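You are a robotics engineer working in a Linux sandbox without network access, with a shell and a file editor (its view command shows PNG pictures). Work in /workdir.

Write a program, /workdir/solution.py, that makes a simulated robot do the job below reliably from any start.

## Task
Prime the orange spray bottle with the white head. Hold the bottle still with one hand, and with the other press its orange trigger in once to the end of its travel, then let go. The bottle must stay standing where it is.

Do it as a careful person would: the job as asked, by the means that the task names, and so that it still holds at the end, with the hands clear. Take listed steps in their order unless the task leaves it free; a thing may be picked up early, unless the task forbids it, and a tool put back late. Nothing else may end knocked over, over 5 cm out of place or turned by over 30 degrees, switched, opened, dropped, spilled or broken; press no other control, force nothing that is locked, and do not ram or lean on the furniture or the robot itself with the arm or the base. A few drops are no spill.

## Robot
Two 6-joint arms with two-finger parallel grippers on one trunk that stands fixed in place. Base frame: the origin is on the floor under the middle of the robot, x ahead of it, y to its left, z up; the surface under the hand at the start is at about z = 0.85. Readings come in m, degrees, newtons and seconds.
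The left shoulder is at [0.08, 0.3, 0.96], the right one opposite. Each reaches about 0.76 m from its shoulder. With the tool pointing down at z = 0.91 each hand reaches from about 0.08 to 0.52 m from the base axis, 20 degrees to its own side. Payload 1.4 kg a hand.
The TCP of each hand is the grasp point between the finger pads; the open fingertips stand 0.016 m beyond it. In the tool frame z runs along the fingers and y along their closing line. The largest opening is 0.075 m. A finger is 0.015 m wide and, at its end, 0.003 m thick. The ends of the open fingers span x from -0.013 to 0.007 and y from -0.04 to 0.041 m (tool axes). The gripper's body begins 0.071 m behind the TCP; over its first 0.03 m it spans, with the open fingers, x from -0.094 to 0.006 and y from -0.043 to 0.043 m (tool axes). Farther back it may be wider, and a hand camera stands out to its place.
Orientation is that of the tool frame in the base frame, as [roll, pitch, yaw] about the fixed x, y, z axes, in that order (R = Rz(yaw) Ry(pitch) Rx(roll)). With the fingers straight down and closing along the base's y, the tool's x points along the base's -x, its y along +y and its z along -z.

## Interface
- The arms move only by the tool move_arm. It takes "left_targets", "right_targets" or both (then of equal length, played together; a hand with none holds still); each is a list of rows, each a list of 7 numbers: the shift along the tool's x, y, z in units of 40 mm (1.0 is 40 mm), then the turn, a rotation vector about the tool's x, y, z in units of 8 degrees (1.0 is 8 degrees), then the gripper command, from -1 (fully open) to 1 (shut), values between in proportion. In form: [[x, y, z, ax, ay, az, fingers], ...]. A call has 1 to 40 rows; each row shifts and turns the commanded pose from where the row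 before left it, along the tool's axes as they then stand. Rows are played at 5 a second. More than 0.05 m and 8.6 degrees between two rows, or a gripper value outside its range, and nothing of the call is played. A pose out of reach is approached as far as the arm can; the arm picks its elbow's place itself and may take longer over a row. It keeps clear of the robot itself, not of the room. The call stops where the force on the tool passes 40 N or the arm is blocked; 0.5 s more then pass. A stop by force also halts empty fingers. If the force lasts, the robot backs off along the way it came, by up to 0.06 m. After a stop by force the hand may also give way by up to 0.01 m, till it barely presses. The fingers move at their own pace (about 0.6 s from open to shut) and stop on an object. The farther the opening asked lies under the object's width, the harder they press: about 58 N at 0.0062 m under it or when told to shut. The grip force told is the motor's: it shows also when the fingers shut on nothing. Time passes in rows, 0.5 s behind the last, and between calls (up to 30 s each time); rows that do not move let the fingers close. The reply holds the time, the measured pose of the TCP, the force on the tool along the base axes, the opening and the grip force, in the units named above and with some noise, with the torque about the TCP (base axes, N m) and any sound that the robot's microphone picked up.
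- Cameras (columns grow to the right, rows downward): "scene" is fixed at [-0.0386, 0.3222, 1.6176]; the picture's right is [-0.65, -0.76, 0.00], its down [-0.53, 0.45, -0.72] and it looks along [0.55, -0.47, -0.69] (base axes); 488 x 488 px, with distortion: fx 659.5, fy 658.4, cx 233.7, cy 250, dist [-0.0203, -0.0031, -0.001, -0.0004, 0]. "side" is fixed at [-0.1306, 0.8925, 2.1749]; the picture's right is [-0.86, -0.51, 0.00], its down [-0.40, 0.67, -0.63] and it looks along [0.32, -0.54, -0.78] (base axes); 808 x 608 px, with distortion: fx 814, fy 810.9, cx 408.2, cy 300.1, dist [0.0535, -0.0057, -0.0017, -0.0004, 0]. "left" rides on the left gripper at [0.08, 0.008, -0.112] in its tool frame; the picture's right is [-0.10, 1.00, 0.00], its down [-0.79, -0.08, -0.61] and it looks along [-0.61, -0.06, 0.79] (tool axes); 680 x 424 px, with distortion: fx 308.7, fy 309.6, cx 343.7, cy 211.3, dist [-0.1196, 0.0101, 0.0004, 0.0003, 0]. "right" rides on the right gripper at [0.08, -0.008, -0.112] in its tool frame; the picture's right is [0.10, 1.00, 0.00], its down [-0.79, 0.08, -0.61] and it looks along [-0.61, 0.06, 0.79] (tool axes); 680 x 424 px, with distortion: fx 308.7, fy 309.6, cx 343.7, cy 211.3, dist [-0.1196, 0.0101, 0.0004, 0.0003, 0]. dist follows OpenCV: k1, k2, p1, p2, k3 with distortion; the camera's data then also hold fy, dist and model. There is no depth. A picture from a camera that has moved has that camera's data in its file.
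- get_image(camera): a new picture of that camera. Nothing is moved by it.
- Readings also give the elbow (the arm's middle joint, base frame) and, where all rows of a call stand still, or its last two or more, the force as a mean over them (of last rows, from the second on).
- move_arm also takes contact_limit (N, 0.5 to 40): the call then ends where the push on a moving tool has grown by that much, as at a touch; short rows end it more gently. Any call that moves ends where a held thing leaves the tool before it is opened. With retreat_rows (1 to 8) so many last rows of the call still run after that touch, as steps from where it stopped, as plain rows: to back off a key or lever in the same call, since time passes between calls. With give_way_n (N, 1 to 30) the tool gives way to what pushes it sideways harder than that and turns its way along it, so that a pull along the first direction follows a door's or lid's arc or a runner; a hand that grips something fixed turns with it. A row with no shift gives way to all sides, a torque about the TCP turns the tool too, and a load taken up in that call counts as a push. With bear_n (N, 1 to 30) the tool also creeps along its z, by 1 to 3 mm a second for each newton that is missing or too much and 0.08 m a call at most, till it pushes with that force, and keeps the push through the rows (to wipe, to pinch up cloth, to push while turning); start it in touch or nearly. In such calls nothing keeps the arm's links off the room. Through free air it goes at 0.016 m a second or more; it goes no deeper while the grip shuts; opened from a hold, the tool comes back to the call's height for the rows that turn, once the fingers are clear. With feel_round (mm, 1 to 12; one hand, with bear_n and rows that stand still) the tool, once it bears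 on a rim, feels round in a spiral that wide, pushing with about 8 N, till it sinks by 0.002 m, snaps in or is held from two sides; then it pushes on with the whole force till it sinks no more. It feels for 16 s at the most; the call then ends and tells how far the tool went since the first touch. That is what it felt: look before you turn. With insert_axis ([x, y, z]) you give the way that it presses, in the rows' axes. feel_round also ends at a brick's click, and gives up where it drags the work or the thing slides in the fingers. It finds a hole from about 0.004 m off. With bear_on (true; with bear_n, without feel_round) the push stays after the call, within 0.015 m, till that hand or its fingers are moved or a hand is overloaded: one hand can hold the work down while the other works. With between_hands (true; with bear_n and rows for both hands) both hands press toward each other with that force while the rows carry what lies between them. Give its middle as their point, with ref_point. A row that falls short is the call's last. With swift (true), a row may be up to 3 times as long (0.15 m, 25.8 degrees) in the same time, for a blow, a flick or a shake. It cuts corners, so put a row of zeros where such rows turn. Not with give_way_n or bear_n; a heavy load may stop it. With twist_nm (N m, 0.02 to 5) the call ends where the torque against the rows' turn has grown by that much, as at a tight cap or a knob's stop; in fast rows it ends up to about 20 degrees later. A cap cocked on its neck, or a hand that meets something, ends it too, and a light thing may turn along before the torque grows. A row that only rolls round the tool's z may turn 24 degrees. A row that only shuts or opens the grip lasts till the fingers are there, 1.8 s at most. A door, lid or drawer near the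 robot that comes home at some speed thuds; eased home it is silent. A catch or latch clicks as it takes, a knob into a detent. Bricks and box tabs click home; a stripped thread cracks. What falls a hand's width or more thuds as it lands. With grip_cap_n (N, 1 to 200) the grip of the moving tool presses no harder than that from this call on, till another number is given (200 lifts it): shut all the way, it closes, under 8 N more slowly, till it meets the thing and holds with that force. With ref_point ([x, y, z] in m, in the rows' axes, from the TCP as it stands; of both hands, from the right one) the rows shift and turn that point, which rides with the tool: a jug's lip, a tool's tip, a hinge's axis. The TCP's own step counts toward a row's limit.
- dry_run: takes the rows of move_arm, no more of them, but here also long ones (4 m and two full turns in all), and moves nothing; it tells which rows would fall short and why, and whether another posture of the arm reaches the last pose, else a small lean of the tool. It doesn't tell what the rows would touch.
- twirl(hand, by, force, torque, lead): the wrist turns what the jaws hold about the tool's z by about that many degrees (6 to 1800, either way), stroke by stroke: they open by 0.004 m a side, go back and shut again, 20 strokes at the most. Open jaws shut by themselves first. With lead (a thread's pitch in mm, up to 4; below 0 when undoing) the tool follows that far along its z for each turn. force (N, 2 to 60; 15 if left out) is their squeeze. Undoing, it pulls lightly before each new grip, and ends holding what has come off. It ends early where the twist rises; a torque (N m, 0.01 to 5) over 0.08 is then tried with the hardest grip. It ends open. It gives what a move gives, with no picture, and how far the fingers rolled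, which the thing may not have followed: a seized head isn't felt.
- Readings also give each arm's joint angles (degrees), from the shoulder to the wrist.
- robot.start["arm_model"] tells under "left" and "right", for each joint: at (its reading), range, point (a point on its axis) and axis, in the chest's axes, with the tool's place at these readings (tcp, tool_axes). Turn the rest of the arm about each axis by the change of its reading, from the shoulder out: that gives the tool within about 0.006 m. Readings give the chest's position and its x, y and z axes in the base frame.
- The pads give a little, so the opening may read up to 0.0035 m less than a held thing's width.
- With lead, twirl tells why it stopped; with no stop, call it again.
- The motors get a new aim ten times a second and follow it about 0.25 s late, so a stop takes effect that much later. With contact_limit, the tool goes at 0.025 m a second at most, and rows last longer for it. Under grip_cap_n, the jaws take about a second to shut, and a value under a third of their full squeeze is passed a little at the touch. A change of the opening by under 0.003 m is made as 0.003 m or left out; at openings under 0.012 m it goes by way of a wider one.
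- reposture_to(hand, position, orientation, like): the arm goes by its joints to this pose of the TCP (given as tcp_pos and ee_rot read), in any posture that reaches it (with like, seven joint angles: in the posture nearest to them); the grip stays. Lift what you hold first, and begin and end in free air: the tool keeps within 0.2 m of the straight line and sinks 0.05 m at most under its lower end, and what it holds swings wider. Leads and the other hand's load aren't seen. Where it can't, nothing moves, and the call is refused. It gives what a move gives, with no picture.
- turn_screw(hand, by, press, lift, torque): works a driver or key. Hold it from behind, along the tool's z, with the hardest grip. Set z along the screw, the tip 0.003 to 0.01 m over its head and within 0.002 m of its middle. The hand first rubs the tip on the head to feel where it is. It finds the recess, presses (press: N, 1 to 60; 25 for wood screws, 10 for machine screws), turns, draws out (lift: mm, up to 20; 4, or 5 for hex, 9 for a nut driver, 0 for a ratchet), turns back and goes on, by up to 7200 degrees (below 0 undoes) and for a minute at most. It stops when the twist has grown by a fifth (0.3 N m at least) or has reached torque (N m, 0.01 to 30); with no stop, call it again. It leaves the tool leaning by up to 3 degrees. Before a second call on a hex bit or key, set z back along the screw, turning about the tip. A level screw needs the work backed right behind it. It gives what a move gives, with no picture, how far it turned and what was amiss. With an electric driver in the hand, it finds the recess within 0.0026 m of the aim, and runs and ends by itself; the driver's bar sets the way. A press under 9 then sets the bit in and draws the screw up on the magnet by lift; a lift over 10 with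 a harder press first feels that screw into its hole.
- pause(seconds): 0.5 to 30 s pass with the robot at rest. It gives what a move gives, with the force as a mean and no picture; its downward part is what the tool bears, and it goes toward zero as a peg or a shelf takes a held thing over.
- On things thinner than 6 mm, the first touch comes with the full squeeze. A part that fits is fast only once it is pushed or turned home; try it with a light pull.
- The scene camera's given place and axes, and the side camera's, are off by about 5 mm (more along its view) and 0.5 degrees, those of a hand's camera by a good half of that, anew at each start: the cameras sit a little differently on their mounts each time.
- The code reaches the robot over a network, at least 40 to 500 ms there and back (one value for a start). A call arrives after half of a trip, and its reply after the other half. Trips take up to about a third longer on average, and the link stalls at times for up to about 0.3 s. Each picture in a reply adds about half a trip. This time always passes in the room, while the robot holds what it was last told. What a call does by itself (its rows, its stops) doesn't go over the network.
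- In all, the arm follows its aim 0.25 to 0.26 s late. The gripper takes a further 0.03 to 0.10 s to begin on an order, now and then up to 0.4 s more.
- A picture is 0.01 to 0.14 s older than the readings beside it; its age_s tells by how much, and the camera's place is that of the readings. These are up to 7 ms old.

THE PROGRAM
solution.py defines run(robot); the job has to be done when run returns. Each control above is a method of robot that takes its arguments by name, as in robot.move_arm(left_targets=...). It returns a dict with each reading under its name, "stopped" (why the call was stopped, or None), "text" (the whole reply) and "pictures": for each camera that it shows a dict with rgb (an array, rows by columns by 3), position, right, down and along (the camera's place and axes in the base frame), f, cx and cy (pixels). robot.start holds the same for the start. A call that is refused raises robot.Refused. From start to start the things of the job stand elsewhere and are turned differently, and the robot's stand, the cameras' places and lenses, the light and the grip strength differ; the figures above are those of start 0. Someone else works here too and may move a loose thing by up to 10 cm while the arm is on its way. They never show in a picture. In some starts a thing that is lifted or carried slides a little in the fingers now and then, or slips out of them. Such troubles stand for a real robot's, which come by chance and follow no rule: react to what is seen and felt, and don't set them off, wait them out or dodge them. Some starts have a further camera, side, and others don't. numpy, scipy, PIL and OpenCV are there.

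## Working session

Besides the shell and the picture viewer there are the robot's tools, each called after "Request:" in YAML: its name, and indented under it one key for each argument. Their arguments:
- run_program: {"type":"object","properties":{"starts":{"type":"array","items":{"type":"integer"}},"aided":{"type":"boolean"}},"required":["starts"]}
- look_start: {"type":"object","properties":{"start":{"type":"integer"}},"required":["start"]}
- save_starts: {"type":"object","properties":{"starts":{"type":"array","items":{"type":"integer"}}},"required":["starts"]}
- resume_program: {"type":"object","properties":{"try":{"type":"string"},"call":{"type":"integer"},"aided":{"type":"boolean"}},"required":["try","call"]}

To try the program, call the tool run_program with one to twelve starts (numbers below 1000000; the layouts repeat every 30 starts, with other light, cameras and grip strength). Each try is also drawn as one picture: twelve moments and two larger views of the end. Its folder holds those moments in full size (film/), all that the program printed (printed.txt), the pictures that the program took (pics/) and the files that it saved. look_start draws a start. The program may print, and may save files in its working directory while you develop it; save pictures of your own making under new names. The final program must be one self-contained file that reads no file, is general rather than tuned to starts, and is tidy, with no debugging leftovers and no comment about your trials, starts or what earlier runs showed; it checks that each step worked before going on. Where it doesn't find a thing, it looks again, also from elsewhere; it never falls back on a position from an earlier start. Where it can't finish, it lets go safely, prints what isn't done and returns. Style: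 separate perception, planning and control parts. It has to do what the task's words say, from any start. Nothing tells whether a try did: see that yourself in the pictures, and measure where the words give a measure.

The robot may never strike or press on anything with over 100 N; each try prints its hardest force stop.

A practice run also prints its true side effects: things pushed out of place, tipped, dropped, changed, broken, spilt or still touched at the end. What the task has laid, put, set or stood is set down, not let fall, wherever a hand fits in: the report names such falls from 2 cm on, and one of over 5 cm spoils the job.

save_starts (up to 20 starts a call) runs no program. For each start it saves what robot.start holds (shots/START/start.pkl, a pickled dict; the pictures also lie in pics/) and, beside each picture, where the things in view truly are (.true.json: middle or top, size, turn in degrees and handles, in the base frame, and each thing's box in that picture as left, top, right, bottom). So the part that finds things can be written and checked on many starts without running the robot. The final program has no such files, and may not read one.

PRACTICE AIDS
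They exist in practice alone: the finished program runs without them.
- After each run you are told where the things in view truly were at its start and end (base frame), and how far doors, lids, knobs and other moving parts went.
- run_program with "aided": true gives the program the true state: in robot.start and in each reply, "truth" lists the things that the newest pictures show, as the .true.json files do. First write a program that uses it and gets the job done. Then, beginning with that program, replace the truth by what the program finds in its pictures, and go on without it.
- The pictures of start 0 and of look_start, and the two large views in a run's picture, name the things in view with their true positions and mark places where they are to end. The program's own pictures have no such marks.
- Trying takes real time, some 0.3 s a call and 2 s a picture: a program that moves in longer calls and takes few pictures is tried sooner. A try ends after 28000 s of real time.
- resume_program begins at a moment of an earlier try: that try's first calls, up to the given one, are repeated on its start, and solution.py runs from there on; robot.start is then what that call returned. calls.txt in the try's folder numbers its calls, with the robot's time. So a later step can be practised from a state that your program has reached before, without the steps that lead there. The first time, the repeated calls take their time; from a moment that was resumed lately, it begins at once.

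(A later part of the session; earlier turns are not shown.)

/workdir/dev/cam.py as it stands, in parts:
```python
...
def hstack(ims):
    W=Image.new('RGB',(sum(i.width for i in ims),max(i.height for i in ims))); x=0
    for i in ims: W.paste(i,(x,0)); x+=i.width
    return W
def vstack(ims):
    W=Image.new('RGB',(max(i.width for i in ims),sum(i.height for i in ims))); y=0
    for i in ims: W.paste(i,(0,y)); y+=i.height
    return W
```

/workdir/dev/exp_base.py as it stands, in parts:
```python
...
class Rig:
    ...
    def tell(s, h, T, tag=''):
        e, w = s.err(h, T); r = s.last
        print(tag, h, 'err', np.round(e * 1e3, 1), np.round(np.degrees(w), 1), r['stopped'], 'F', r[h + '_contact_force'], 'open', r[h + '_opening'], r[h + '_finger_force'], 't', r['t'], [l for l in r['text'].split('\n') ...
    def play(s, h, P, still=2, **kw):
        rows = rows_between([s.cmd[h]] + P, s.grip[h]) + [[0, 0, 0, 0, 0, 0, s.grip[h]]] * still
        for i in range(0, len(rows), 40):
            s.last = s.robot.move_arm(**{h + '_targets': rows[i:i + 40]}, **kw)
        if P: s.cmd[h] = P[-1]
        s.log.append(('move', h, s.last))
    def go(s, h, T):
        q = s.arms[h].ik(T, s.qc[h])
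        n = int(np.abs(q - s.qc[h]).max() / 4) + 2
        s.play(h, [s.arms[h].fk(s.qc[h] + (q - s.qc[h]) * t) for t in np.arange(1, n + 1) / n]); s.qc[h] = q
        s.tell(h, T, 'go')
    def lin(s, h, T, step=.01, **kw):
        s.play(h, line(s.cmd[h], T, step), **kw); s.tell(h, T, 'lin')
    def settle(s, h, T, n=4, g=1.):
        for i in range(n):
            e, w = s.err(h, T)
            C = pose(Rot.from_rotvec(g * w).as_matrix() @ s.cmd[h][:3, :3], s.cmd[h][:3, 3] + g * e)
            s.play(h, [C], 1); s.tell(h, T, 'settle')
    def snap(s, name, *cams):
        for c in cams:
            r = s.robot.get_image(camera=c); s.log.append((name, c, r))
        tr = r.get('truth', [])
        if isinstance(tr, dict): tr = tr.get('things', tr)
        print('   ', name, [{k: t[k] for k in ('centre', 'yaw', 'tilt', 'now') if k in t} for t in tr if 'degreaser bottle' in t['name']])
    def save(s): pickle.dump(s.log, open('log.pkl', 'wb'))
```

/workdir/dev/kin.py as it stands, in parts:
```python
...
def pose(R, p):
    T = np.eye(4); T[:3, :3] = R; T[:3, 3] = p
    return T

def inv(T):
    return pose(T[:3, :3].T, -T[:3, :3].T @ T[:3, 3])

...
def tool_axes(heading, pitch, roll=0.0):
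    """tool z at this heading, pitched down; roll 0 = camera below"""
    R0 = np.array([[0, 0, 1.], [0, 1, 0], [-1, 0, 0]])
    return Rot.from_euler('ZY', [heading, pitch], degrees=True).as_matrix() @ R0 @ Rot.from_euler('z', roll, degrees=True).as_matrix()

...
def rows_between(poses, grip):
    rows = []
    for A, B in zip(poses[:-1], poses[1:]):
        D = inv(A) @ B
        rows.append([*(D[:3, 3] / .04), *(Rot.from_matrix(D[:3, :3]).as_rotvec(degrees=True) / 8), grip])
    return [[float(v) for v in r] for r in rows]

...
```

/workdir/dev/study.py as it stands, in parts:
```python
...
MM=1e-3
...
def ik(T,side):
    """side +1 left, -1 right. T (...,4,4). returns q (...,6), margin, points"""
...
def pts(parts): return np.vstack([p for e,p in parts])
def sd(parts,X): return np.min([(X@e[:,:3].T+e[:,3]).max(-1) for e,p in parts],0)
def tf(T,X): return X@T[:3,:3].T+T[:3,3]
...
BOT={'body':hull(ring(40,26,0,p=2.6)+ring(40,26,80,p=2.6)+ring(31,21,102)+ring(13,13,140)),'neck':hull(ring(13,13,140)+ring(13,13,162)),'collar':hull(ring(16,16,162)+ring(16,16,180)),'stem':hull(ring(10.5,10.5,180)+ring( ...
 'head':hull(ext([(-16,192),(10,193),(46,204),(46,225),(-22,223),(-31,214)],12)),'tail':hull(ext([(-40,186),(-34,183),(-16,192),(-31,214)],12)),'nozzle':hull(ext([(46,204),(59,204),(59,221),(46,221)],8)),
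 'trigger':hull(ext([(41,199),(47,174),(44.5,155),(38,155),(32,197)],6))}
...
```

Request:
run_program:
  starts: [0]
  aided: true

```text
start 0: the program ran to its end; ended at 59 s after 42 calls; force stops 0; side effects: none; picture: runs/005_start0/film.png
truly, at the start (base frame, m): bike degreaser bottle middle [0.475, 0.043, 0.962], turned -127.0 degrees; bike degreaser bottle trigger middle [0.493, 0.067, 1.03], turned to -0.0 degrees (shut 0.0, open 20.0); microfibre cloth middle [0.53, -0.512, 0.853], its own corners [[0.42, -0.417, 0.854], [0.435, -0.619, 0.853], [0.639, -0.607, 0.855], [0.626, -0.402, 0.856]], 100% lying open; nail brush middle [0.67, -0.37, 0.867], turned -5.0 degrees; wiring harness middle [0.695, 0.289, 0.857], turned 163.0 degrees; lock ring middle [0.7, -0.28, 0.9], turned -90.0 degrees; yellow harness brake connector middle [0.699, 0.239, 0.865], turned -60.0 degrees; yellow-ringed harness brake connector middle [0.707, 0.278, 0.864], turned -121.0 degrees; blue-ringed harness throttle connector middle [0.709, 0.253, 0.868], turned -80.0 degrees; green harness display connector middle [0.72, 0.251, 0.876], turned -59.0 degrees; harness branch middle [0.729, 0.299, 0.869]; harness branch middle [0.732, 0.294, 0.865]; harness branch middle [0.733, 0.297, 0.858]; harness branch middle [0.739, 0.29, 0.859]; harness cable middle [0.74, 0.269, 0.859]; harness main connector middle [0.744, 0.238, 0.856], turned 56.0 degrees
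truly, at the end (base frame, m): bike degreaser bottle middle [0.479, 0.045, 0.962], turned -129.0 degrees; bike degreaser bottle trigger middle [0.498, 0.069, 1.03], turned to -0.0 degrees (shut 0.0, open 20.0); microfibre cloth middle [0.53, -0.512, 0.853], its own corners [[0.42, -0.417, 0.854], [0.435, -0.619, 0.853], [0.639, -0.607, 0.855], [0.626, -0.402, 0.856]], 100% lying open; nail brush middle [0.67, -0.37, 0.867], turned -5.0 degrees; lock ring middle [0.7, -0.28, 0.9], turned -90.0 degrees; yellow harness brake connector middle [0.699, 0.239, 0.865], turned -60.0 degrees; blue-ringed harness throttle connector middle [0.709, 0.253, 0.868], turned -80.0 degrees; green harness display connector middle [0.72, 0.251, 0.876], turned -59.0 degrees; yellow-ringed harness brake connector middle [0.707, 0.278, 0.864], turned -121.0 degrees; wiring harness middle [0.695, 0.289, 0.857], turned 163.0 degrees; right brake handle middle [0.763, 0.156, 0.862], turned to -0.0 degrees (shut 0.0, open 22.0); harness main connector middle [0.744, 0.238, 0.856], turned 56.0 degrees; harness cable middle [0.74, 0.269, 0.859]; harness branch middle [0.729, 0.299, 0.869]; harness branch middle [0.732, 0.294, 0.865]; harness branch middle [0.733, 0.297, 0.858]
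truly, parts that move: bike degreaser bottle trigger turns from 0 (shut) to 20 (open) degrees: -0 at the start, -0 to 20 on the way, -0 at the end; right brake handle turns from 0 (shut) to 22 (open) degrees: -0 at the start, -0 to -0 on the way, -0 at the end; left brake handle turns from 0 (shut) to 22 (open) degrees: -0 at the start, -0 to -0 on the way, -0 at the end
, 'tilt': 1}, {'centre': [0.492, 0.066, 1.031], 'now': 6.3}]
cap 8 left err [-1.4 -0.5 -0.8] [ 0.3  0.2 -0.2] None F [1.1, -0.4, 1.3] open 0.0592 8.3 t 41.0 []
    f8 [{'centre': [0.476, 0.045, 0.963], 'yaw': -127.0, 'tilt': 1}, {'centre': [0.492, 0.066, 1.031], 'now': 6.3}]
cap 10 left err [-1.4 -0.5 -0.8] [ 0.3  0.2 -0.2] None F [0.7, 0.1, 1.0] open 0.0592 8.1 t 43.6 []
    f10 [{'centre': [0.476, 0.045, 0.963], 'yaw': -127.0, 'tilt': 1}, {'centre': [0.492, 0.066, 1.031], 'now': 6.3}]
cap 13 left err [-1.1 -0.3 -0.8] [ 0.4  0.2 -0. ] None F [0.2, -0.2, 1.1] open 0.0588 8.1 t 45.9 []
    f13 [{'centre': [0.476, 0.044, 0.963], 'yaw': -127.0, 'tilt': 1}, {'centre': [0.492, 0.066, 1.031], 'now': 7.3}]
cap 16 left err [ 0.7  1.7 -0.5] [ 0.8 -0.4  0.4] None F [1.1, -0.3, 0.6] open 0.053 11.7 t 48.3 []
    f16 [{'centre': [0.476, 0.045, 0.963], 'yaw': -127.0, 'tilt': 1}, {'centre': [0.489, 0.063, 1.031], 'now': 17.9}]
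cap 20 left err [ 1.   2.2 -0.4] [ 0.9 -0.6  0.4] None F [0.6, -0.4, 0.4] open 0.0517 15.7 t 50.7 []
    f20 [{'centre': [0.476, 0.045, 0.963], 'yaw': -127.0, 'tilt': 1}, {'centre': [0.489, 0.062, 1.031], 'now': 20.0}]
cap 30 left err [ 1.   2.2 -0.4] [ 0.9 -0.6  0.4] None F [0.9, 0.1, 0.1] open 0.0517 27.7 t 53.1 []
    f30 [{'centre': [0.476, 0.045, 0.963], 'yaw': -127.0, 'tilt': 1}, {'centre': [0.489, 0.062, 1.031], 'now': 20.0}]
 left err [-0.7  0.3 -0.6] [0.3 0.1 0.1] None F [0.6, 0.3, 1.4] open 0.0745 0.0 t 55.3 []
    open [{'centre': [0.479, 0.045, 0.962], 'yaw': -130.0, 'tilt': 0}, {'centre': [0.498, 0.069, 1.03], 'now': -0.0}]
lin left err [-4.1  1.3 -1.1] [ 0.2  0.4 -0.1] None F [4.0, -1.4, -2.1] open 0.0745 0.1 t 58.6 []
t: 58.6
left_tcp_pos: [0.4124, 0.1222, 1.0051]
left_ee_rot: [20.9, 89.6, -26.0]
left_contact_force: [4.0, -1.4, -2.1]
left_mean force: [4.44, -1.9, -1.93]
left_torque: [-0.01, -0.05, 0.02]
left_opening: 0.0745
left_finger_force: 0.1
left_joint angles: [13.3, -6.7, 0.0, 154.4, -58.2, 56.3, 0.1]
left_elbow: [0.0491, 0.302, 1.2221]
right_tcp_pos: [0.3999, -0.2998, 0.9823]
right_ee_rot: [-179.6, 0.1, -179.5]
right_contact_force: [0.9, 0.0, -1.2]
right_mean force: [0.74, 0.13, -0.45]
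right_torque: [-0.03, -0.07, 0.03]
right_opening: 0.0751
right_finger_force: 0.1
right_joint angles: [0.2, 25.2, 0.0, 73.2, 81.6, 90.4, -0.2]
right_elbow: [0.1919, -0.299, 1.199]
left joints allow a turn about the tool's z of: [110.0, -110.0]
chest position: [-0.0001, 0.0, 0.9599]
chest axes: [[1.0, 0.0, 0.0], [0.0, 1.0, 0.0], [0.0, 0.0, 1.0]]
```

```bash
cd /workdir; head -32 runs/005_start0/printed.txt | cut -c1-170; cd dev; python3 - <<'E'
from cam import *
L=pickle.load(open('../runs/005_start0/log.pkl','rb'))
ims=[Image.fromarray(r['pictures'][c]['rgb']).rotate(180).crop((190,60,490,360)).resize((450,450),Image.BICUBIC) for n,c,r in L if n in('a','b','c','f2','f4','f16','f30','open') and c=='left']
vstack([hstack(ims[:4]),hstack(ims[4:])]).save('m1.png')
E
```

```text
go left err [0.7 0.4 6.9] [-0.  -1.   0.1] None F [1.2, 1.3, -0.8] open 0.0751 0.0 t 2.4 []
go right err [-0.3 -0.1  4.9] [ 0.  -0.8 -0. ] None F [0.3, -0.1, -2.2] open 0.0751 0.1 t 4.8 []
go left err [-2.7 -1.7  2.5] [-0.  -0.7 -0.4] None F [3.1, -0.2, -1.6] open 0.0751 0.1 t 13.1 []
settle left err [ 0.1  0.9 -2.1] [0.2 0.4 0.1] None F [2.3, -0.2, -0.9] open 0.0751 0.0 t 14.1 []
settle left err [ 0.7  0.3 -1.8] [0.2 0.6 0.1] None F [0.5, -1.1, 1.0] open 0.0751 0.0 t 15.1 []
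settle left err [1.7 0.1 3.5] [-0.3 -0.7 -0. ] None F [-0.1, -0.1, -2.3] open 0.0751 0.2 t 16.1 []
    a [{'centre': [0.475, 0.043, 0.962], 'yaw': -127.0, 'tilt': 0}, {'centre': [0.493, 0.067, 1.03], 'now': -0.0}]
lin left err [ 3.2 -2.   2.8] [-0.3 -0.6  0.2] None F [-3.7, 0.5, 0.9] open 0.0751 0.1 t 18.6 []
settle left err [-0.4 -0.2  0.4] [0.2 0.1 0. ] None F [-2.9, 1.7, 0.3] open 0.0751 0.0 t 19.6 []
settle left err [-1.   0.5 -1. ] [0.1 0.4 0. ] None F [-1.7, 1.0, -0.8] open 0.0751 0.1 t 20.6 []
settle left err [-1.1  0.4 -0.7] [0.1 0.3 0. ] None F [-0.5, 1.0, -0.6] open 0.0751 0.0 t 21.7 []
settle left err [-0.2 -0.1  3. ] [-0.3 -0.6  0. ] None F [1.1, 1.5, -2.9] open 0.0751 0.1 t 22.7 []
    b [{'centre': [0.475, 0.043, 0.962], 'yaw': -127.0, 'tilt': 0}, {'centre': [0.493, 0.067, 1.03], 'now': -0.0}]
lin left err [ 0.5 -2.6 -1.5] [0.2 0.2 0.3] None F [-3.1, 2.4, 0.0] open 0.0751 0.0 t 24.6 []
settle left err [-0.3  0.9  0.2] [-0.1 -0.2 -0.3] None F [2.1, -0.1, 0.8] open 0.0751 0.1 t 25.6 []
settle left err [-0.2  1.3  0.3] [-0.1 -0.3 -0.2] None F [-2.1, 0.9, 1.2] open 0.0751 0.0 t 26.7 []
settle left err [-0.3  1.2 -1.4] [0.1 0.3 0.3] None F [1.0, -1.8, 1.6] open 0.0751 0.1 t 27.7 []
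    c [{'centre': [0.475, 0.043, 0.962], 'yaw': -127.0, 'tilt': 0}, {'centre': [0.493, 0.067, 1.03], 'now': -0.0}]
cap 2 left err [ 1.   2.2 -0.7] [ 0.9 -0.6  0.5] None F [-1.0, 0.9, 0.5] open 0.0517 20.8 t 31.5 ['heard: click']
    f2 [{'centre': [0.476, 0.044, 0.963], 'yaw': -127.0, 'tilt': 1}, {'centre': [0.489, 0.062, 1.031], 'now': 17.5}]
cap 3 left err [-1.5 -0.5 -0.8] [ 0.3  0.2 -0.2] None F [0.3, -0.3, 1.1] open 0.0592 7.9 t 34.0 []
    f3 [{'centre': [0.476, 0.045, 0.963], 'yaw': -127.0, 'tilt': 1}, {'centre': [0.492, 0.066, 1.031], 'now': 6.4}]
cap 4 left err [-1.4 -0.5 -0.8] [ 0.3  0.2 -0.3] None F [1.1, -0.4, 1.5] open 0.0592 7.3 t 36.3 []
    f4 [{'centre': [0.476, 0.045, 0.963], 'yaw': -127.0, 'tilt': 1}, {'centre': [0.492, 0.066, 1.031], 'now': 6.3}]
cap 6 left err [-1.4 -0.5 -0.8] [ 0.3  0.2 -0.2] None F [0.6, 0.4, 1.0] open 0.0592 7.7 t 38.7 []
    f6 [{'centre': [0.476, 0.045, 0.963], 'yaw': -127.0, 'tilt': 1}, {'centre': [0.492, 0.066, 1.031], 'now': 6.3}]
cap 8 left err [-1.4 -0.5 -0.8] [ 0.3  0.2 -0.2] None F [1.1, -0.4, 1.3] open 0.0592 8.3 t 41.0 []
    f8 [{'centre': [0.476, 0.045, 0.963], 'yaw': -127.0, 'tilt': 1}, {'centre': [0.492, 0.066, 1.031], 'now': 6.3}]
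cap 10 left err [-1.4 -0.5 -0.8] [ 0.3  0.2 -0.2] None F [0.7, 0.1, 1.0] open 0.0592 8.1 t 43.6 []
    f10 [{'centre': [0.476, 0.045, 0.963], 'yaw': -127.0, 'tilt': 1}, {'centre': [0.492, 0.066, 1.031], 'now': 6.3}]
cap 13 left err [-1.1 -0.3 -0.8] [ 0.4  0.2 -0. ] None F [0.2, -0.2, 1.1] open 0.0588 8.1 t 45.9 []
    f13 [{'centre': [0.476, 0.044, 0.963], 'yaw': -127.0, 'tilt': 1}, {'centre': [0.492, 0.066, 1.031], 'now': 7.3}]
```

View /workdir/dev/m1.png

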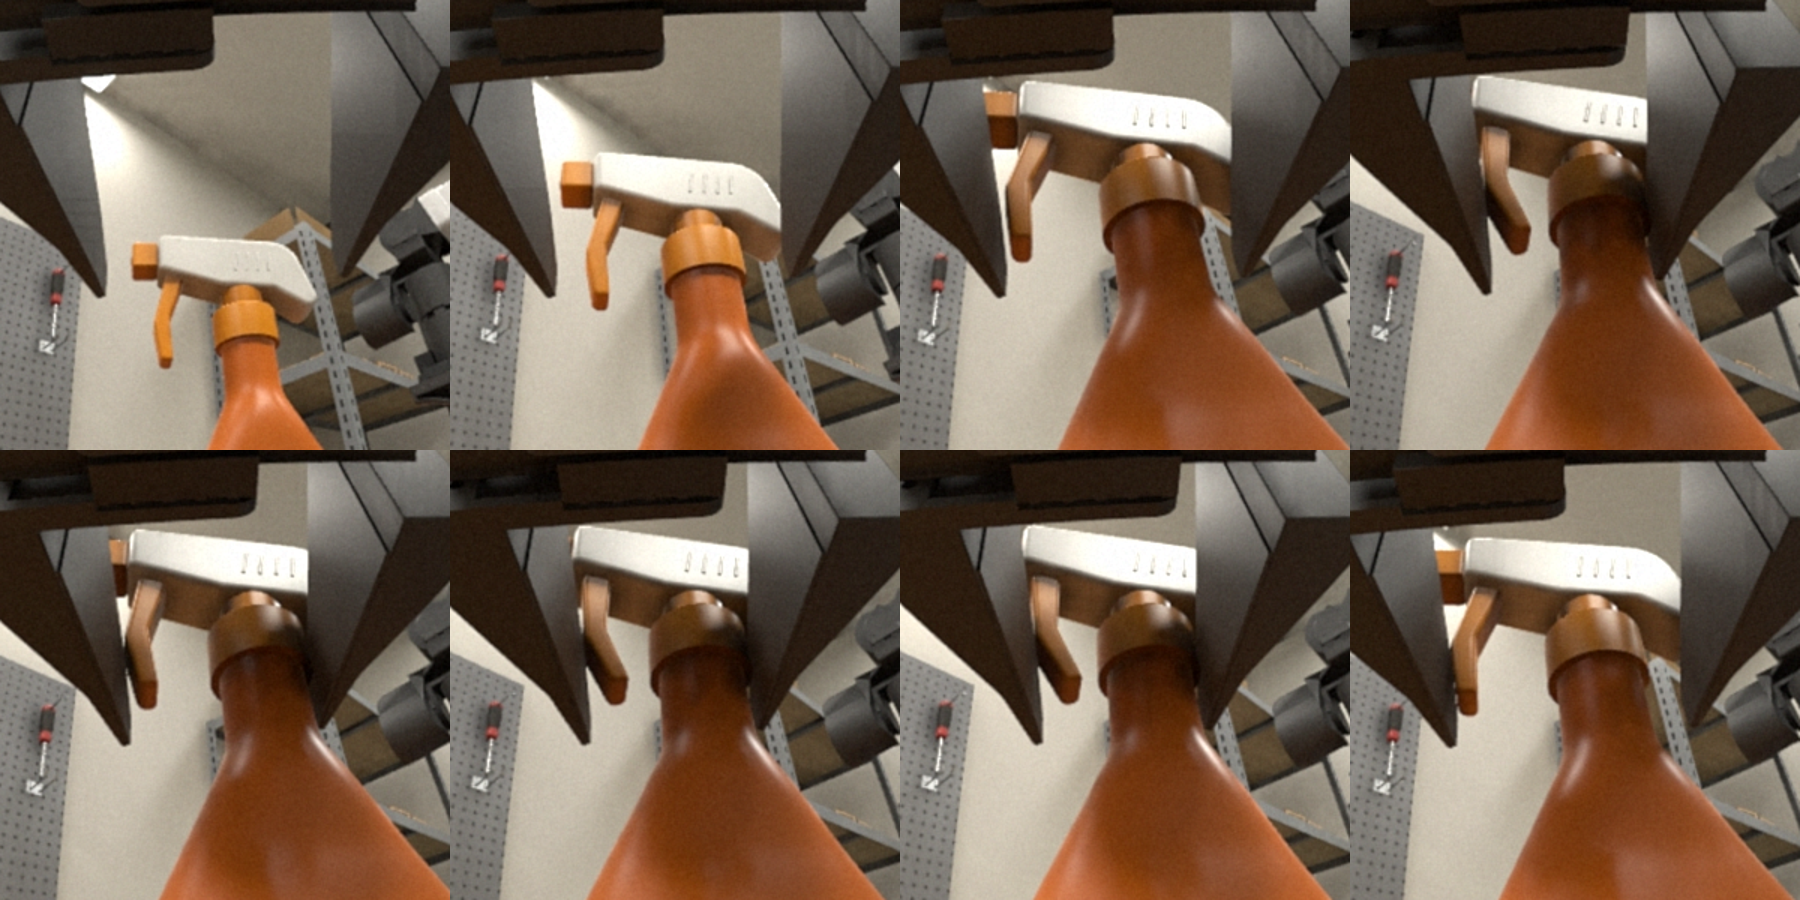

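```bash
cd /workdir/dev; cat > study2.py <<'E'
from study import *
import functools
G=functools.lru_cache(None)(gripper)
BP={k:v[1] for k,v in BOT.items()}
def thin(P,c=.008):
    _,k=np.unique((P/c).round(),axis=0,return_index=True); return P[k]
BALL=np.vstack(list(BP.values()))
presses=[]
for sg in (1,-1):
  for roll,pitches,dls in((0,(-15,-7,0,7),(0,10,20,30)),(180,(0,10,20,30,40),(-10,0,10,20,30,40))):
    for pitch in pitches:
      for dl in dls:
        if roll==0 and pitch==7 and dl not in(10,20): continue
        R=tool_axes(sg*(90+dl),pitch,roll); y=np.array([np.cos(np.radians(dl)),sg*np.sin(np.radians(dl)),0]); f=np.array([R[0,2],R[1,2],0]); f/=np.linalg.norm(f)
        front=47*np.cos(np.radians(dl))+6*abs(np.sin(np.radians(dl)))
        presses.append(((sg*dl if dl else sg*.1,sg,pitch,roll),pose(R,(y*(front-16)/2-6*f+[0,0,155 if roll==0 else 168])*MM)))
holds=[]
Go=G(75); GoP=pts(Go)
def okhold(T,w,touch):
    Ti=inv(T); X=tf(Ti,BALL)
    if sd(Go,X).min()<.005: return False
    if tf(T,GoP)[:,2].min()<.018: return False
    other=np.vstack([v for k,v in BP.items() if k not in touch])
    return sd(G(w),tf(Ti,other)).min()>.005
for hd in (0,180):
  for roll in (0,180):
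    for pitch in range(0,91,10):
      for u in (-20,-5,10,25):
        T=pose(tool_axes(hd,pitch,roll),np.array([u,0,210+(u>20)*3])*MM)
        if okhold(T,24,('head','tail','nozzle','stem')): holds.append((('head',hd,pitch,roll,u),T,24))
      for z in (35,45,55,65,75,85):
        for u in (-25,-15,0):
          T=pose(tool_axes(hd,pitch,roll),np.array([u*np.cos(np.radians(hd)),0,z])*MM)
          if okhold(T,52,('body',)): holds.append((('body',hd,pitch,roll,z,u),T,52))
for hd in range(0,360,10):
  for roll in (0,180):
    for pitch in (0,10,20,30):
      for z in (110,125):
        a,b=np.interp(z-8,(80,102,140),(40,31,13)),np.interp(z-8,(80,102,140),(26,21,13))
        w=2*np.hypot(a*np.sin(np.radians(hd)),b*np.cos(np.radians(hd)))
        R=tool_axes(hd,pitch,roll); T=pose(R,(np.array([0,0,z])-4*R[:,2])*MM)
        if okhold(T,int(w),('body','neck')): holds.append((('shoulder',hd,pitch,roll,z),T,int(w)))
from collections import Counter
print(len(presses),Counter(h[0][0] for h in holds))
GP=thin(GoP); gap=np.zeros((len(presses),len(holds)))
for j,(n,T,w) in enumerate(holds):
    H=tf(T,thin(pts(G(w))))
    for i,(m,P) in enumerate(presses):
        X=tf(inv(P),H); X=X[(abs(X[:,1])<.1)&(X[:,2]<.05)&(X[:,0]>-.13)]
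        gap[i,j]=min(sd(Go,X).min(),.03) if len(X) else .03
pickle.dump((presses,holds,gap),open('st2.pkl','wb'))
E
time python3 study2.py
cat > study3.py <<'E'
from study import *
presses,holds,gap=pickle.load(open('st2.pkl','rb'))
PT=np.array([p[1] for p in presses]); HT=np.array([h[1] for h in holds]); kind=np.array([h[0][0] for h in holds])
rng=np.random.default_rng(0)
back=pose(np.eye(3),[0,0,-.05])
res=[]
for k in range(1500):
    x,y,psi=rng.uniform(.43,.63),rng.uniform(-.26,.26),rng.uniform(-180,180)
    B=pose(Rot.from_euler('z',psi,degrees=True).as_matrix(),[x,y,.85])
    best={}
    for side in(1,-1):
        mp=np.minimum(ik(B@PT,side)[1],ik(B@PT@back,side)[1]); mh=np.minimum(ik(B@HT,-side)[1],ik(B@HT@back,-side)[1])
        M=np.minimum(mp[:,None],mh[None]); M[gap<.012]=-99
        best['press']=max(best.get('press',-99),mp.max())
        for kk in('head','body','shoulder'): best[kk]=max(best.get(kk,-99),M[:,kind==kk].max())
    res.append((x,y,psi,best['press'],best['head'],best['body'],best['shoulder']))
res=np.array(res)
for th in(0,4,8):
    print(th,(res[:,3:]>th).mean(0).round(2),'any',(res[:,4:].max(1)>th).mean())
for a in range(-180,180,30):
    s=(res[:,2]>a)&(res[:,2]<a+30); print(a,(res[s,3:]>4).mean(0).round(2),(res[s,4:].max(1)>4).mean().round(2))
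E
python3 study3.py
```

```text
88 Counter({'shoulder': 209, 'head': 136, 'body': 13})
0 [0.99 0.94 0.45 0.62] any 0.9586666666666667
4 [0.98 0.92 0.42 0.51] any 0.9346666666666666
8 [0.97 0.87 0.4  0.39] any 0.8933333333333333
-180 [1.   0.94 0.   0.55] 0.94
-150 [1.   0.97 0.   0.49] 0.98
-120 [1.   0.85 0.33 0.56] 0.9
-90 [1.   0.91 0.87 0.53] 0.94
-60 [1.   0.99 0.92 0.42] 0.99
-30 [0.91 0.89 0.41 0.51] 0.89
0 [0.93 0.9  0.41 0.62] 0.9
30 [0.98 0.96 0.92 0.41] 0.96
60 [1.   0.87 0.88 0.48] 0.93
90 [1.   0.83 0.25 0.48] 0.86
120 [1.   0.97 0.01 0.46] 0.97
150 [1.   0.97 0.   0.66] 0.97
real	0m22.718s
user	0m22.591s
sys	0m0.093s
```

```bash
cd /workdir; cat > dev/exp4.py <<'E'
def run(robot):
    g = Rig(robot)
    Rn = Rot.from_euler('z', 53, degrees=True).as_matrix()
    B = pose(Rn, np.array([.475, .043, .85]) + Rn @ [-.0095, 0, 0])
    for h in g.cmd:
        T = g.cmd[h].copy(); T[2, 3] += .1; g.go(h, T)
    dl = 10
    R = tool_axes(-90 - dl, 0)
    P = B @ pose(R, np.array([np.cos(np.radians(dl)), -np.sin(np.radians(dl)), 0]) * .0155 + R[:, 2] * -.006 + [0, 0, .154])
    H = B @ pose(tool_axes(0, 40), [0, -.002, .212 - .012])
    back = lambda P, d: P @ pose(np.eye(3), [0, 0, -d])
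    g.go('right', back(H, .13)); g.snap('h', 'right')
    g.lin('right', back(H, .06)); g.settle('right', back(H, .06), 2, .7); g.snap('h', 'right')
    g.go('left', back(P, .1)); g.snap('a', 'left')
    g.lin('right', H); g.settle('right', H, 2, .7); g.snap('h', 'right', 'left')
    g.grip['right'] = 1; g.play('right', [], 6, grip_cap_n=30); g.tell('right', H); g.snap('h', 'right', 'left')
    for name, d in (('deeper', [0, 0, .004]), ('up', [-.004, 0, 0]), ('rear', [0, -.004, 0]), ('front', [0, .004, 0])):
        rows = rows_between([g.cmd['left'], P], -1) + [[*(np.array(d) / .04), 0, 0, 0, -1]] * 25
        print(name, robot.dry_run(left_targets=rows)['text'][:700])
    g.lin('left', back(P, .04)); g.settle('left', back(P, .04), 2, .7); g.snap('b', 'left')
    off = inv(back(P, .04)) @ g.cmd['left']
    g.lin('left', P @ off); g.settle('left', P, 2, .7); g.snap('c', 'left', 'side')
    g.grip['left'] = 1
    g.play('left', [], 8, grip_cap_n=30); g.tell('left', P); g.tell('right', H); g.snap('f', 'left', 'side', 'scene')
    g.grip['left'] = -1
    g.play('left', [], 5); g.tell('left', P); g.snap('open', 'left')
    g.lin('left', back(P, .1))
    g.grip['right'] = -1; g.play('right', [], 5); g.lin('right', back(H, .1)); g.snap('end', 'left')
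    g.save()
E
cat dev/kin.py dev/exp_base.py dev/exp4.py > solution.py
```

```text
(no output)
```

Request:
run_program:
  starts: [0]
  aided: true

```text
start 0: the program ran to its end; ended at 53 s after 41 calls; force stops 0; side effects: none; picture: runs/006_start0/film.png
truly, at the start (base frame, m): bike degreaser bottle middle [0.475, 0.043, 0.962], turned -127.0 degrees; bike degreaser bottle trigger middle [0.493, 0.067, 1.03], turned to -0.0 degrees (shut 0.0, open 20.0); microfibre cloth middle [0.53, -0.512, 0.853], its own corners [[0.42, -0.417, 0.854], [0.435, -0.619, 0.853], [0.639, -0.607, 0.855], [0.626, -0.402, 0.856]], 100% lying open; nail brush middle [0.67, -0.37, 0.867], turned -5.0 degrees; wiring harness middle [0.695, 0.289, 0.857], turned 163.0 degrees; lock ring middle [0.7, -0.28, 0.9], turned -90.0 degrees; yellow harness brake connector middle [0.699, 0.239, 0.865], turned -60.0 degrees; yellow-ringed harness brake connector middle [0.707, 0.278, 0.864], turned -121.0 degrees; blue-ringed harness throttle connector middle [0.709, 0.253, 0.868], turned -80.0 degrees; green harness display connector middle [0.72, 0.251, 0.876], turned -59.0 degrees; harness branch middle [0.729, 0.299, 0.869]; harness branch middle [0.732, 0.294, 0.865]; harness branch middle [0.733, 0.297, 0.858]; harness branch middle [0.739, 0.29, 0.859]; harness cable middle [0.74, 0.269, 0.859]; harness main connector middle [0.744, 0.238, 0.856], turned 56.0 degrees
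truly, at the end (base frame, m): bike degreaser bottle middle [0.478, 0.047, 0.962], turned -126.0 degrees; bike degreaser bottle trigger middle [0.496, 0.071, 1.03], turned to -0.0 degrees (shut 0.0, open 20.0); yellow harness brake connector middle [0.699, 0.239, 0.865], turned -60.0 degrees; blue-ringed harness throttle connector middle [0.709, 0.253, 0.868], turned -80.0 degrees; green harness display connector middle [0.72, 0.251, 0.876], turned -59.0 degrees; yellow-ringed harness brake connector middle [0.707, 0.278, 0.864], turned -121.0 degrees; wiring harness middle [0.695, 0.289, 0.857], turned 163.0 degrees; right brake handle middle [0.763, 0.156, 0.862], turned to -0.0 degrees (shut 0.0, open 22.0); harness main connector middle [0.744, 0.238, 0.856], turned 56.0 degrees; harness cable middle [0.74, 0.269, 0.859]; harness branch middle [0.729, 0.299, 0.869]; harness branch middle [0.732, 0.294, 0.865]; harness branch middle [0.733, 0.297, 0.858]; harness branch middle [0.739, 0.29, 0.859]; left brake handle middle [0.783, 0.038, 0.862], turned to -0.0 degrees (shut 0.0, open 22.0); brake lever lead middle [0.799, 0.108, 0.855]
truly, parts that move: bike degreaser bottle trigger turns from 0 (shut) to 20 (open) degrees: -0 at the start, -0 to 20 on the way, -0 at the end; right brake handle turns from 0 (shut) to 22 (open) degrees: -0 at the start, -0 to -0 on the way, -0 at the end; left brake handle turns from 0 (shut) to 22 (open) degrees: -0 at the start, -0 to -0 on the way, -0 at the end
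, 0.043, 0.962], 'yaw': -127.0, 'tilt': 0}, {'centre': [0.493, 0.067, 1.03], 'now': -0.0}]
lin right err [3.2 2.7 0.4] [ 0.2 -0.2 -0.1] None F [-4.1, -3.3, -3.4] open 0.0751 0.1 t 23.1 []
settle right err [-0.7 -0.4 -1.8] [-0.1  0.2 -0.1] None F [-1.6, -2.6, -0.9] open 0.0751 0.1 t 24.1 []
settle right err [-0.7 -0.5 -1.7] [-0.1  0.2 -0.1] None F [-0.4, -0.9, -0.1] open 0.0751 0.1 t 25.1 []
    h [{'centre': [0.475, 0.043, 0.962], 'yaw': -127.0, 'tilt': 0}, {'centre': [0.493, 0.067, 1.03], 'now': -0.0}]
 right err [ 0.4 -2.4 -1.2] [-0.2  0.1 -0.1] None F [0.2, 0.5, 1.3] open 0.0326 28.1 t 29.0 []
    h [{'centre': [0.478, 0.041, 0.963], 'yaw': -127.0, 'tilt': 2}, {'centre': [0.498, 0.065, 1.031], 'now': -0.0}]
deeper every row is in reach
up every row is in reach
rear every row is in reach
front every row is in reach
lin left err [ 1.7 -2.8  2.5] [ 0.1 -0.4  0.1] None F [-2.4, 2.4, 0.7] open 0.0751 0.0 t 32.1 []
settle left err [ 0.8  0.1 -1.1] [0.1 0.1 0.3] None F [-3.3, 1.1, -0.2] open 0.0751 0.0 t 33.3 []
settle left err [ 0.2  0.  -1.2] [0.2 0.1 0. ] None F [-3.0, 2.4, 0.2] open 0.0751 0.0 t 34.4 []
    b [{'centre': [0.478, 0.041, 0.963], 'yaw': -127.0, 'tilt': 1}, {'centre': [0.498, 0.065, 1.031], 'now': -0.0}]
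lin left err [ 1.6 -1.3 -2.8] [0.6 0.5 0.3] None F [-3.1, 1.6, 1.6] open 0.0751 0.0 t 36.3 []
settle left err [0.3 1.1 0.1] [ 0.  -0.1 -0.1] None F [-5.3, 2.7, 0.6] open 0.0751 0.1 t 37.3 []
settle left err [-0.1  0.1  0. ] [ 0.  -0.1 -0.3] None F [-2.1, 1.3, 0.1] open 0.0751 0.0 t 38.3 []
    c [{'centre': [0.478, 0.041, 0.963], 'yaw': -127.0, 'tilt': 1}, {'centre': [0.498, 0.065, 1.031], 'now': -0.0}]
 left err [0.8 1.2 1.7] [ 0.2 -0.8  0.2] None F [-1.9, 1.2, -0.3] open 0.05 27.8 t 42.1 ['heard: click']
 right err [ 0.4 -2.9 -1.5] [-0.2  0.2 -0.2] None F [0.1, -1.1, 0.5] open 0.0326 28.2 t 42.1 ['heard: click']
    f [{'centre': [0.479, 0.043, 0.963], 'yaw': -126.0, 'tilt': 2}, {'centre': [0.492, 0.059, 1.032], 'now': 20.0}]
 left err [-2.3 -2.4  1.3] [-0.1 -0.4 -1. ] None F [-2.3, 0.8, 0.9] open 0.0751 0.0 t 44.4 []
    open [{'centre': [0.479, 0.043, 0.963], 'yaw': -126.0, 'tilt': 2}, {'centre': [0.497, 0.066, 1.032], 'now': -0.0}]
lin left err [-2.7  0.   0.9] [ 0.  -0.  -0.2] None F [3.1, -2.1, -0.7] open 0.0751 0.1 t 47.8 []
lin right err [-3.2 -1.7  2.7] [ 0.1 -0.   0.4] None F [3.0, 3.2, 1.8] open 0.0751 0.0 t 53.2 []
    end [{'centre': [0.478, 0.047, 0.962], 'yaw': -126.0, 'tilt': 0}, {'centre': [0.496, 0.071, 1.03], 'now': -0.0}]
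```

```bash
cd /workdir; cut -c1-330 runs/006_start0/printed.txt | grep -v settle | head -36; cd dev; python3 - <<'E'
from cam import *
L=pickle.load(open('../runs/006_start0/log.pkl','rb'))
ims=[Image.fromarray(r['pictures'][c]['rgb']).rotate(180).crop((150,20,530,400)) for n,c,r in L if n!='move' and c in('left','right')]
f=[Image.fromarray(r['pictures'][c]['rgb']) for n,c,r in L if n=='f' and c=='side'][0].crop((290,150,480,340)).resize((380,380),Image.BICUBIC)
ims=ims[:3]+ims[4:7]+ims[7:10]+[f]
vstack([hstack(ims[:5]),hstack(ims[5:])]).save('m1.png')
E
```

```text
go left err [0.5 0.6 6.7] [-0.  -1.   0.2] None F [0.8, 1.4, -1.1] open 0.0751 0.0 t 2.4 []
go right err [0.2 0.  5.4] [ 0.  -0.9 -0. ] None F [-0.3, 0.8, -2.2] open 0.0751 0.1 t 4.8 []
go right err [-1.6  1.2  5.4] [ 0.7 -1.   0.4] None F [1.8, 1.0, -0.2] open 0.0751 0.2 t 7.7 []
    h [{'centre': [0.475, 0.043, 0.962], 'yaw': -127.0, 'tilt': 0}, {'centre': [0.493, 0.067, 1.03], 'now': -0.0}]
lin right err [ 1.7  2.8 -3.3] [ 0.   0.  -0.3] None F [-0.5, 0.1, 0.5] open 0.0751 0.1 t 10.2 []
    h [{'centre': [0.475, 0.043, 0.962], 'yaw': -127.0, 'tilt': 0}, {'centre': [0.493, 0.067, 1.03], 'now': -0.0}]
go left err [-3.4 -2.2  3. ] [ 0.  -0.5 -0.5] None F [2.8, -1.0, -1.8] open 0.0751 0.1 t 20.7 []
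    a [{'centre': [0.475, 0.043, 0.962], 'yaw': -127.0, 'tilt': 0}, {'centre': [0.493, 0.067, 1.03], 'now': -0.0}]
lin right err [3.2 2.7 0.4] [ 0.2 -0.2 -0.1] None F [-4.1, -3.3, -3.4] open 0.0751 0.1 t 23.1 []
    h [{'centre': [0.475, 0.043, 0.962], 'yaw': -127.0, 'tilt': 0}, {'centre': [0.493, 0.067, 1.03], 'now': -0.0}]
 right err [ 0.4 -2.4 -1.2] [-0.2  0.1 -0.1] None F [0.2, 0.5, 1.3] open 0.0326 28.1 t 29.0 []
    h [{'centre': [0.478, 0.041, 0.963], 'yaw': -127.0, 'tilt': 2}, {'centre': [0.498, 0.065, 1.031], 'now': -0.0}]
deeper every row is in reach
up every row is in reach
rear every row is in reach
front every row is in reach
lin left err [ 1.7 -2.8  2.5] [ 0.1 -0.4  0.1] None F [-2.4, 2.4, 0.7] open 0.0751 0.0 t 32.1 []
    b [{'centre': [0.478, 0.041, 0.963], 'yaw': -127.0, 'tilt': 1}, {'centre': [0.498, 0.065, 1.031], 'now': -0.0}]
lin left err [ 1.6 -1.3 -2.8] [0.6 0.5 0.3] None F [-3.1, 1.6, 1.6] open 0.0751 0.0 t 36.3 []
    c [{'centre': [0.478, 0.041, 0.963], 'yaw': -127.0, 'tilt': 1}, {'centre': [0.498, 0.065, 1.031], 'now': -0.0}]
 left err [0.8 1.2 1.7] [ 0.2 -0.8  0.2] None F [-1.9, 1.2, -0.3] open 0.05 27.8 t 42.1 ['heard: click']
 right err [ 0.4 -2.9 -1.5] [-0.2  0.2 -0.2] None F [0.1, -1.1, 0.5] open 0.0326 28.2 t 42.1 ['heard: click']
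    f [{'centre': [0.479, 0.043, 0.963], 'yaw': -126.0, 'tilt': 2}, {'centre': [0.492, 0.059, 1.032], 'now': 20.0}]
 left err [-2.3 -2.4  1.3] [-0.1 -0.4 -1. ] None F [-2.3, 0.8, 0.9] open 0.0751 0.0 t 44.4 []
    open [{'centre': [0.479, 0.043, 0.963], 'yaw': -126.0, 'tilt': 2}, {'centre': [0.497, 0.066, 1.032], 'now': -0.0}]
lin left err [-2.7  0.   0.9] [ 0.  -0.  -0.2] None F [3.1, -2.1, -0.7] open 0.0751 0.1 t 47.8 []
lin right err [-3.2 -1.7  2.7] [ 0.1 -0.   0.4] None F [3.0, 3.2, 1.8] open 0.0751 0.0 t 53.2 []
    end [{'centre': [0.478, 0.047, 0.962], 'yaw': -126.0, 'tilt': 0}, {'centre': [0.496, 0.071, 1.03], 'now': -0.0}]
```

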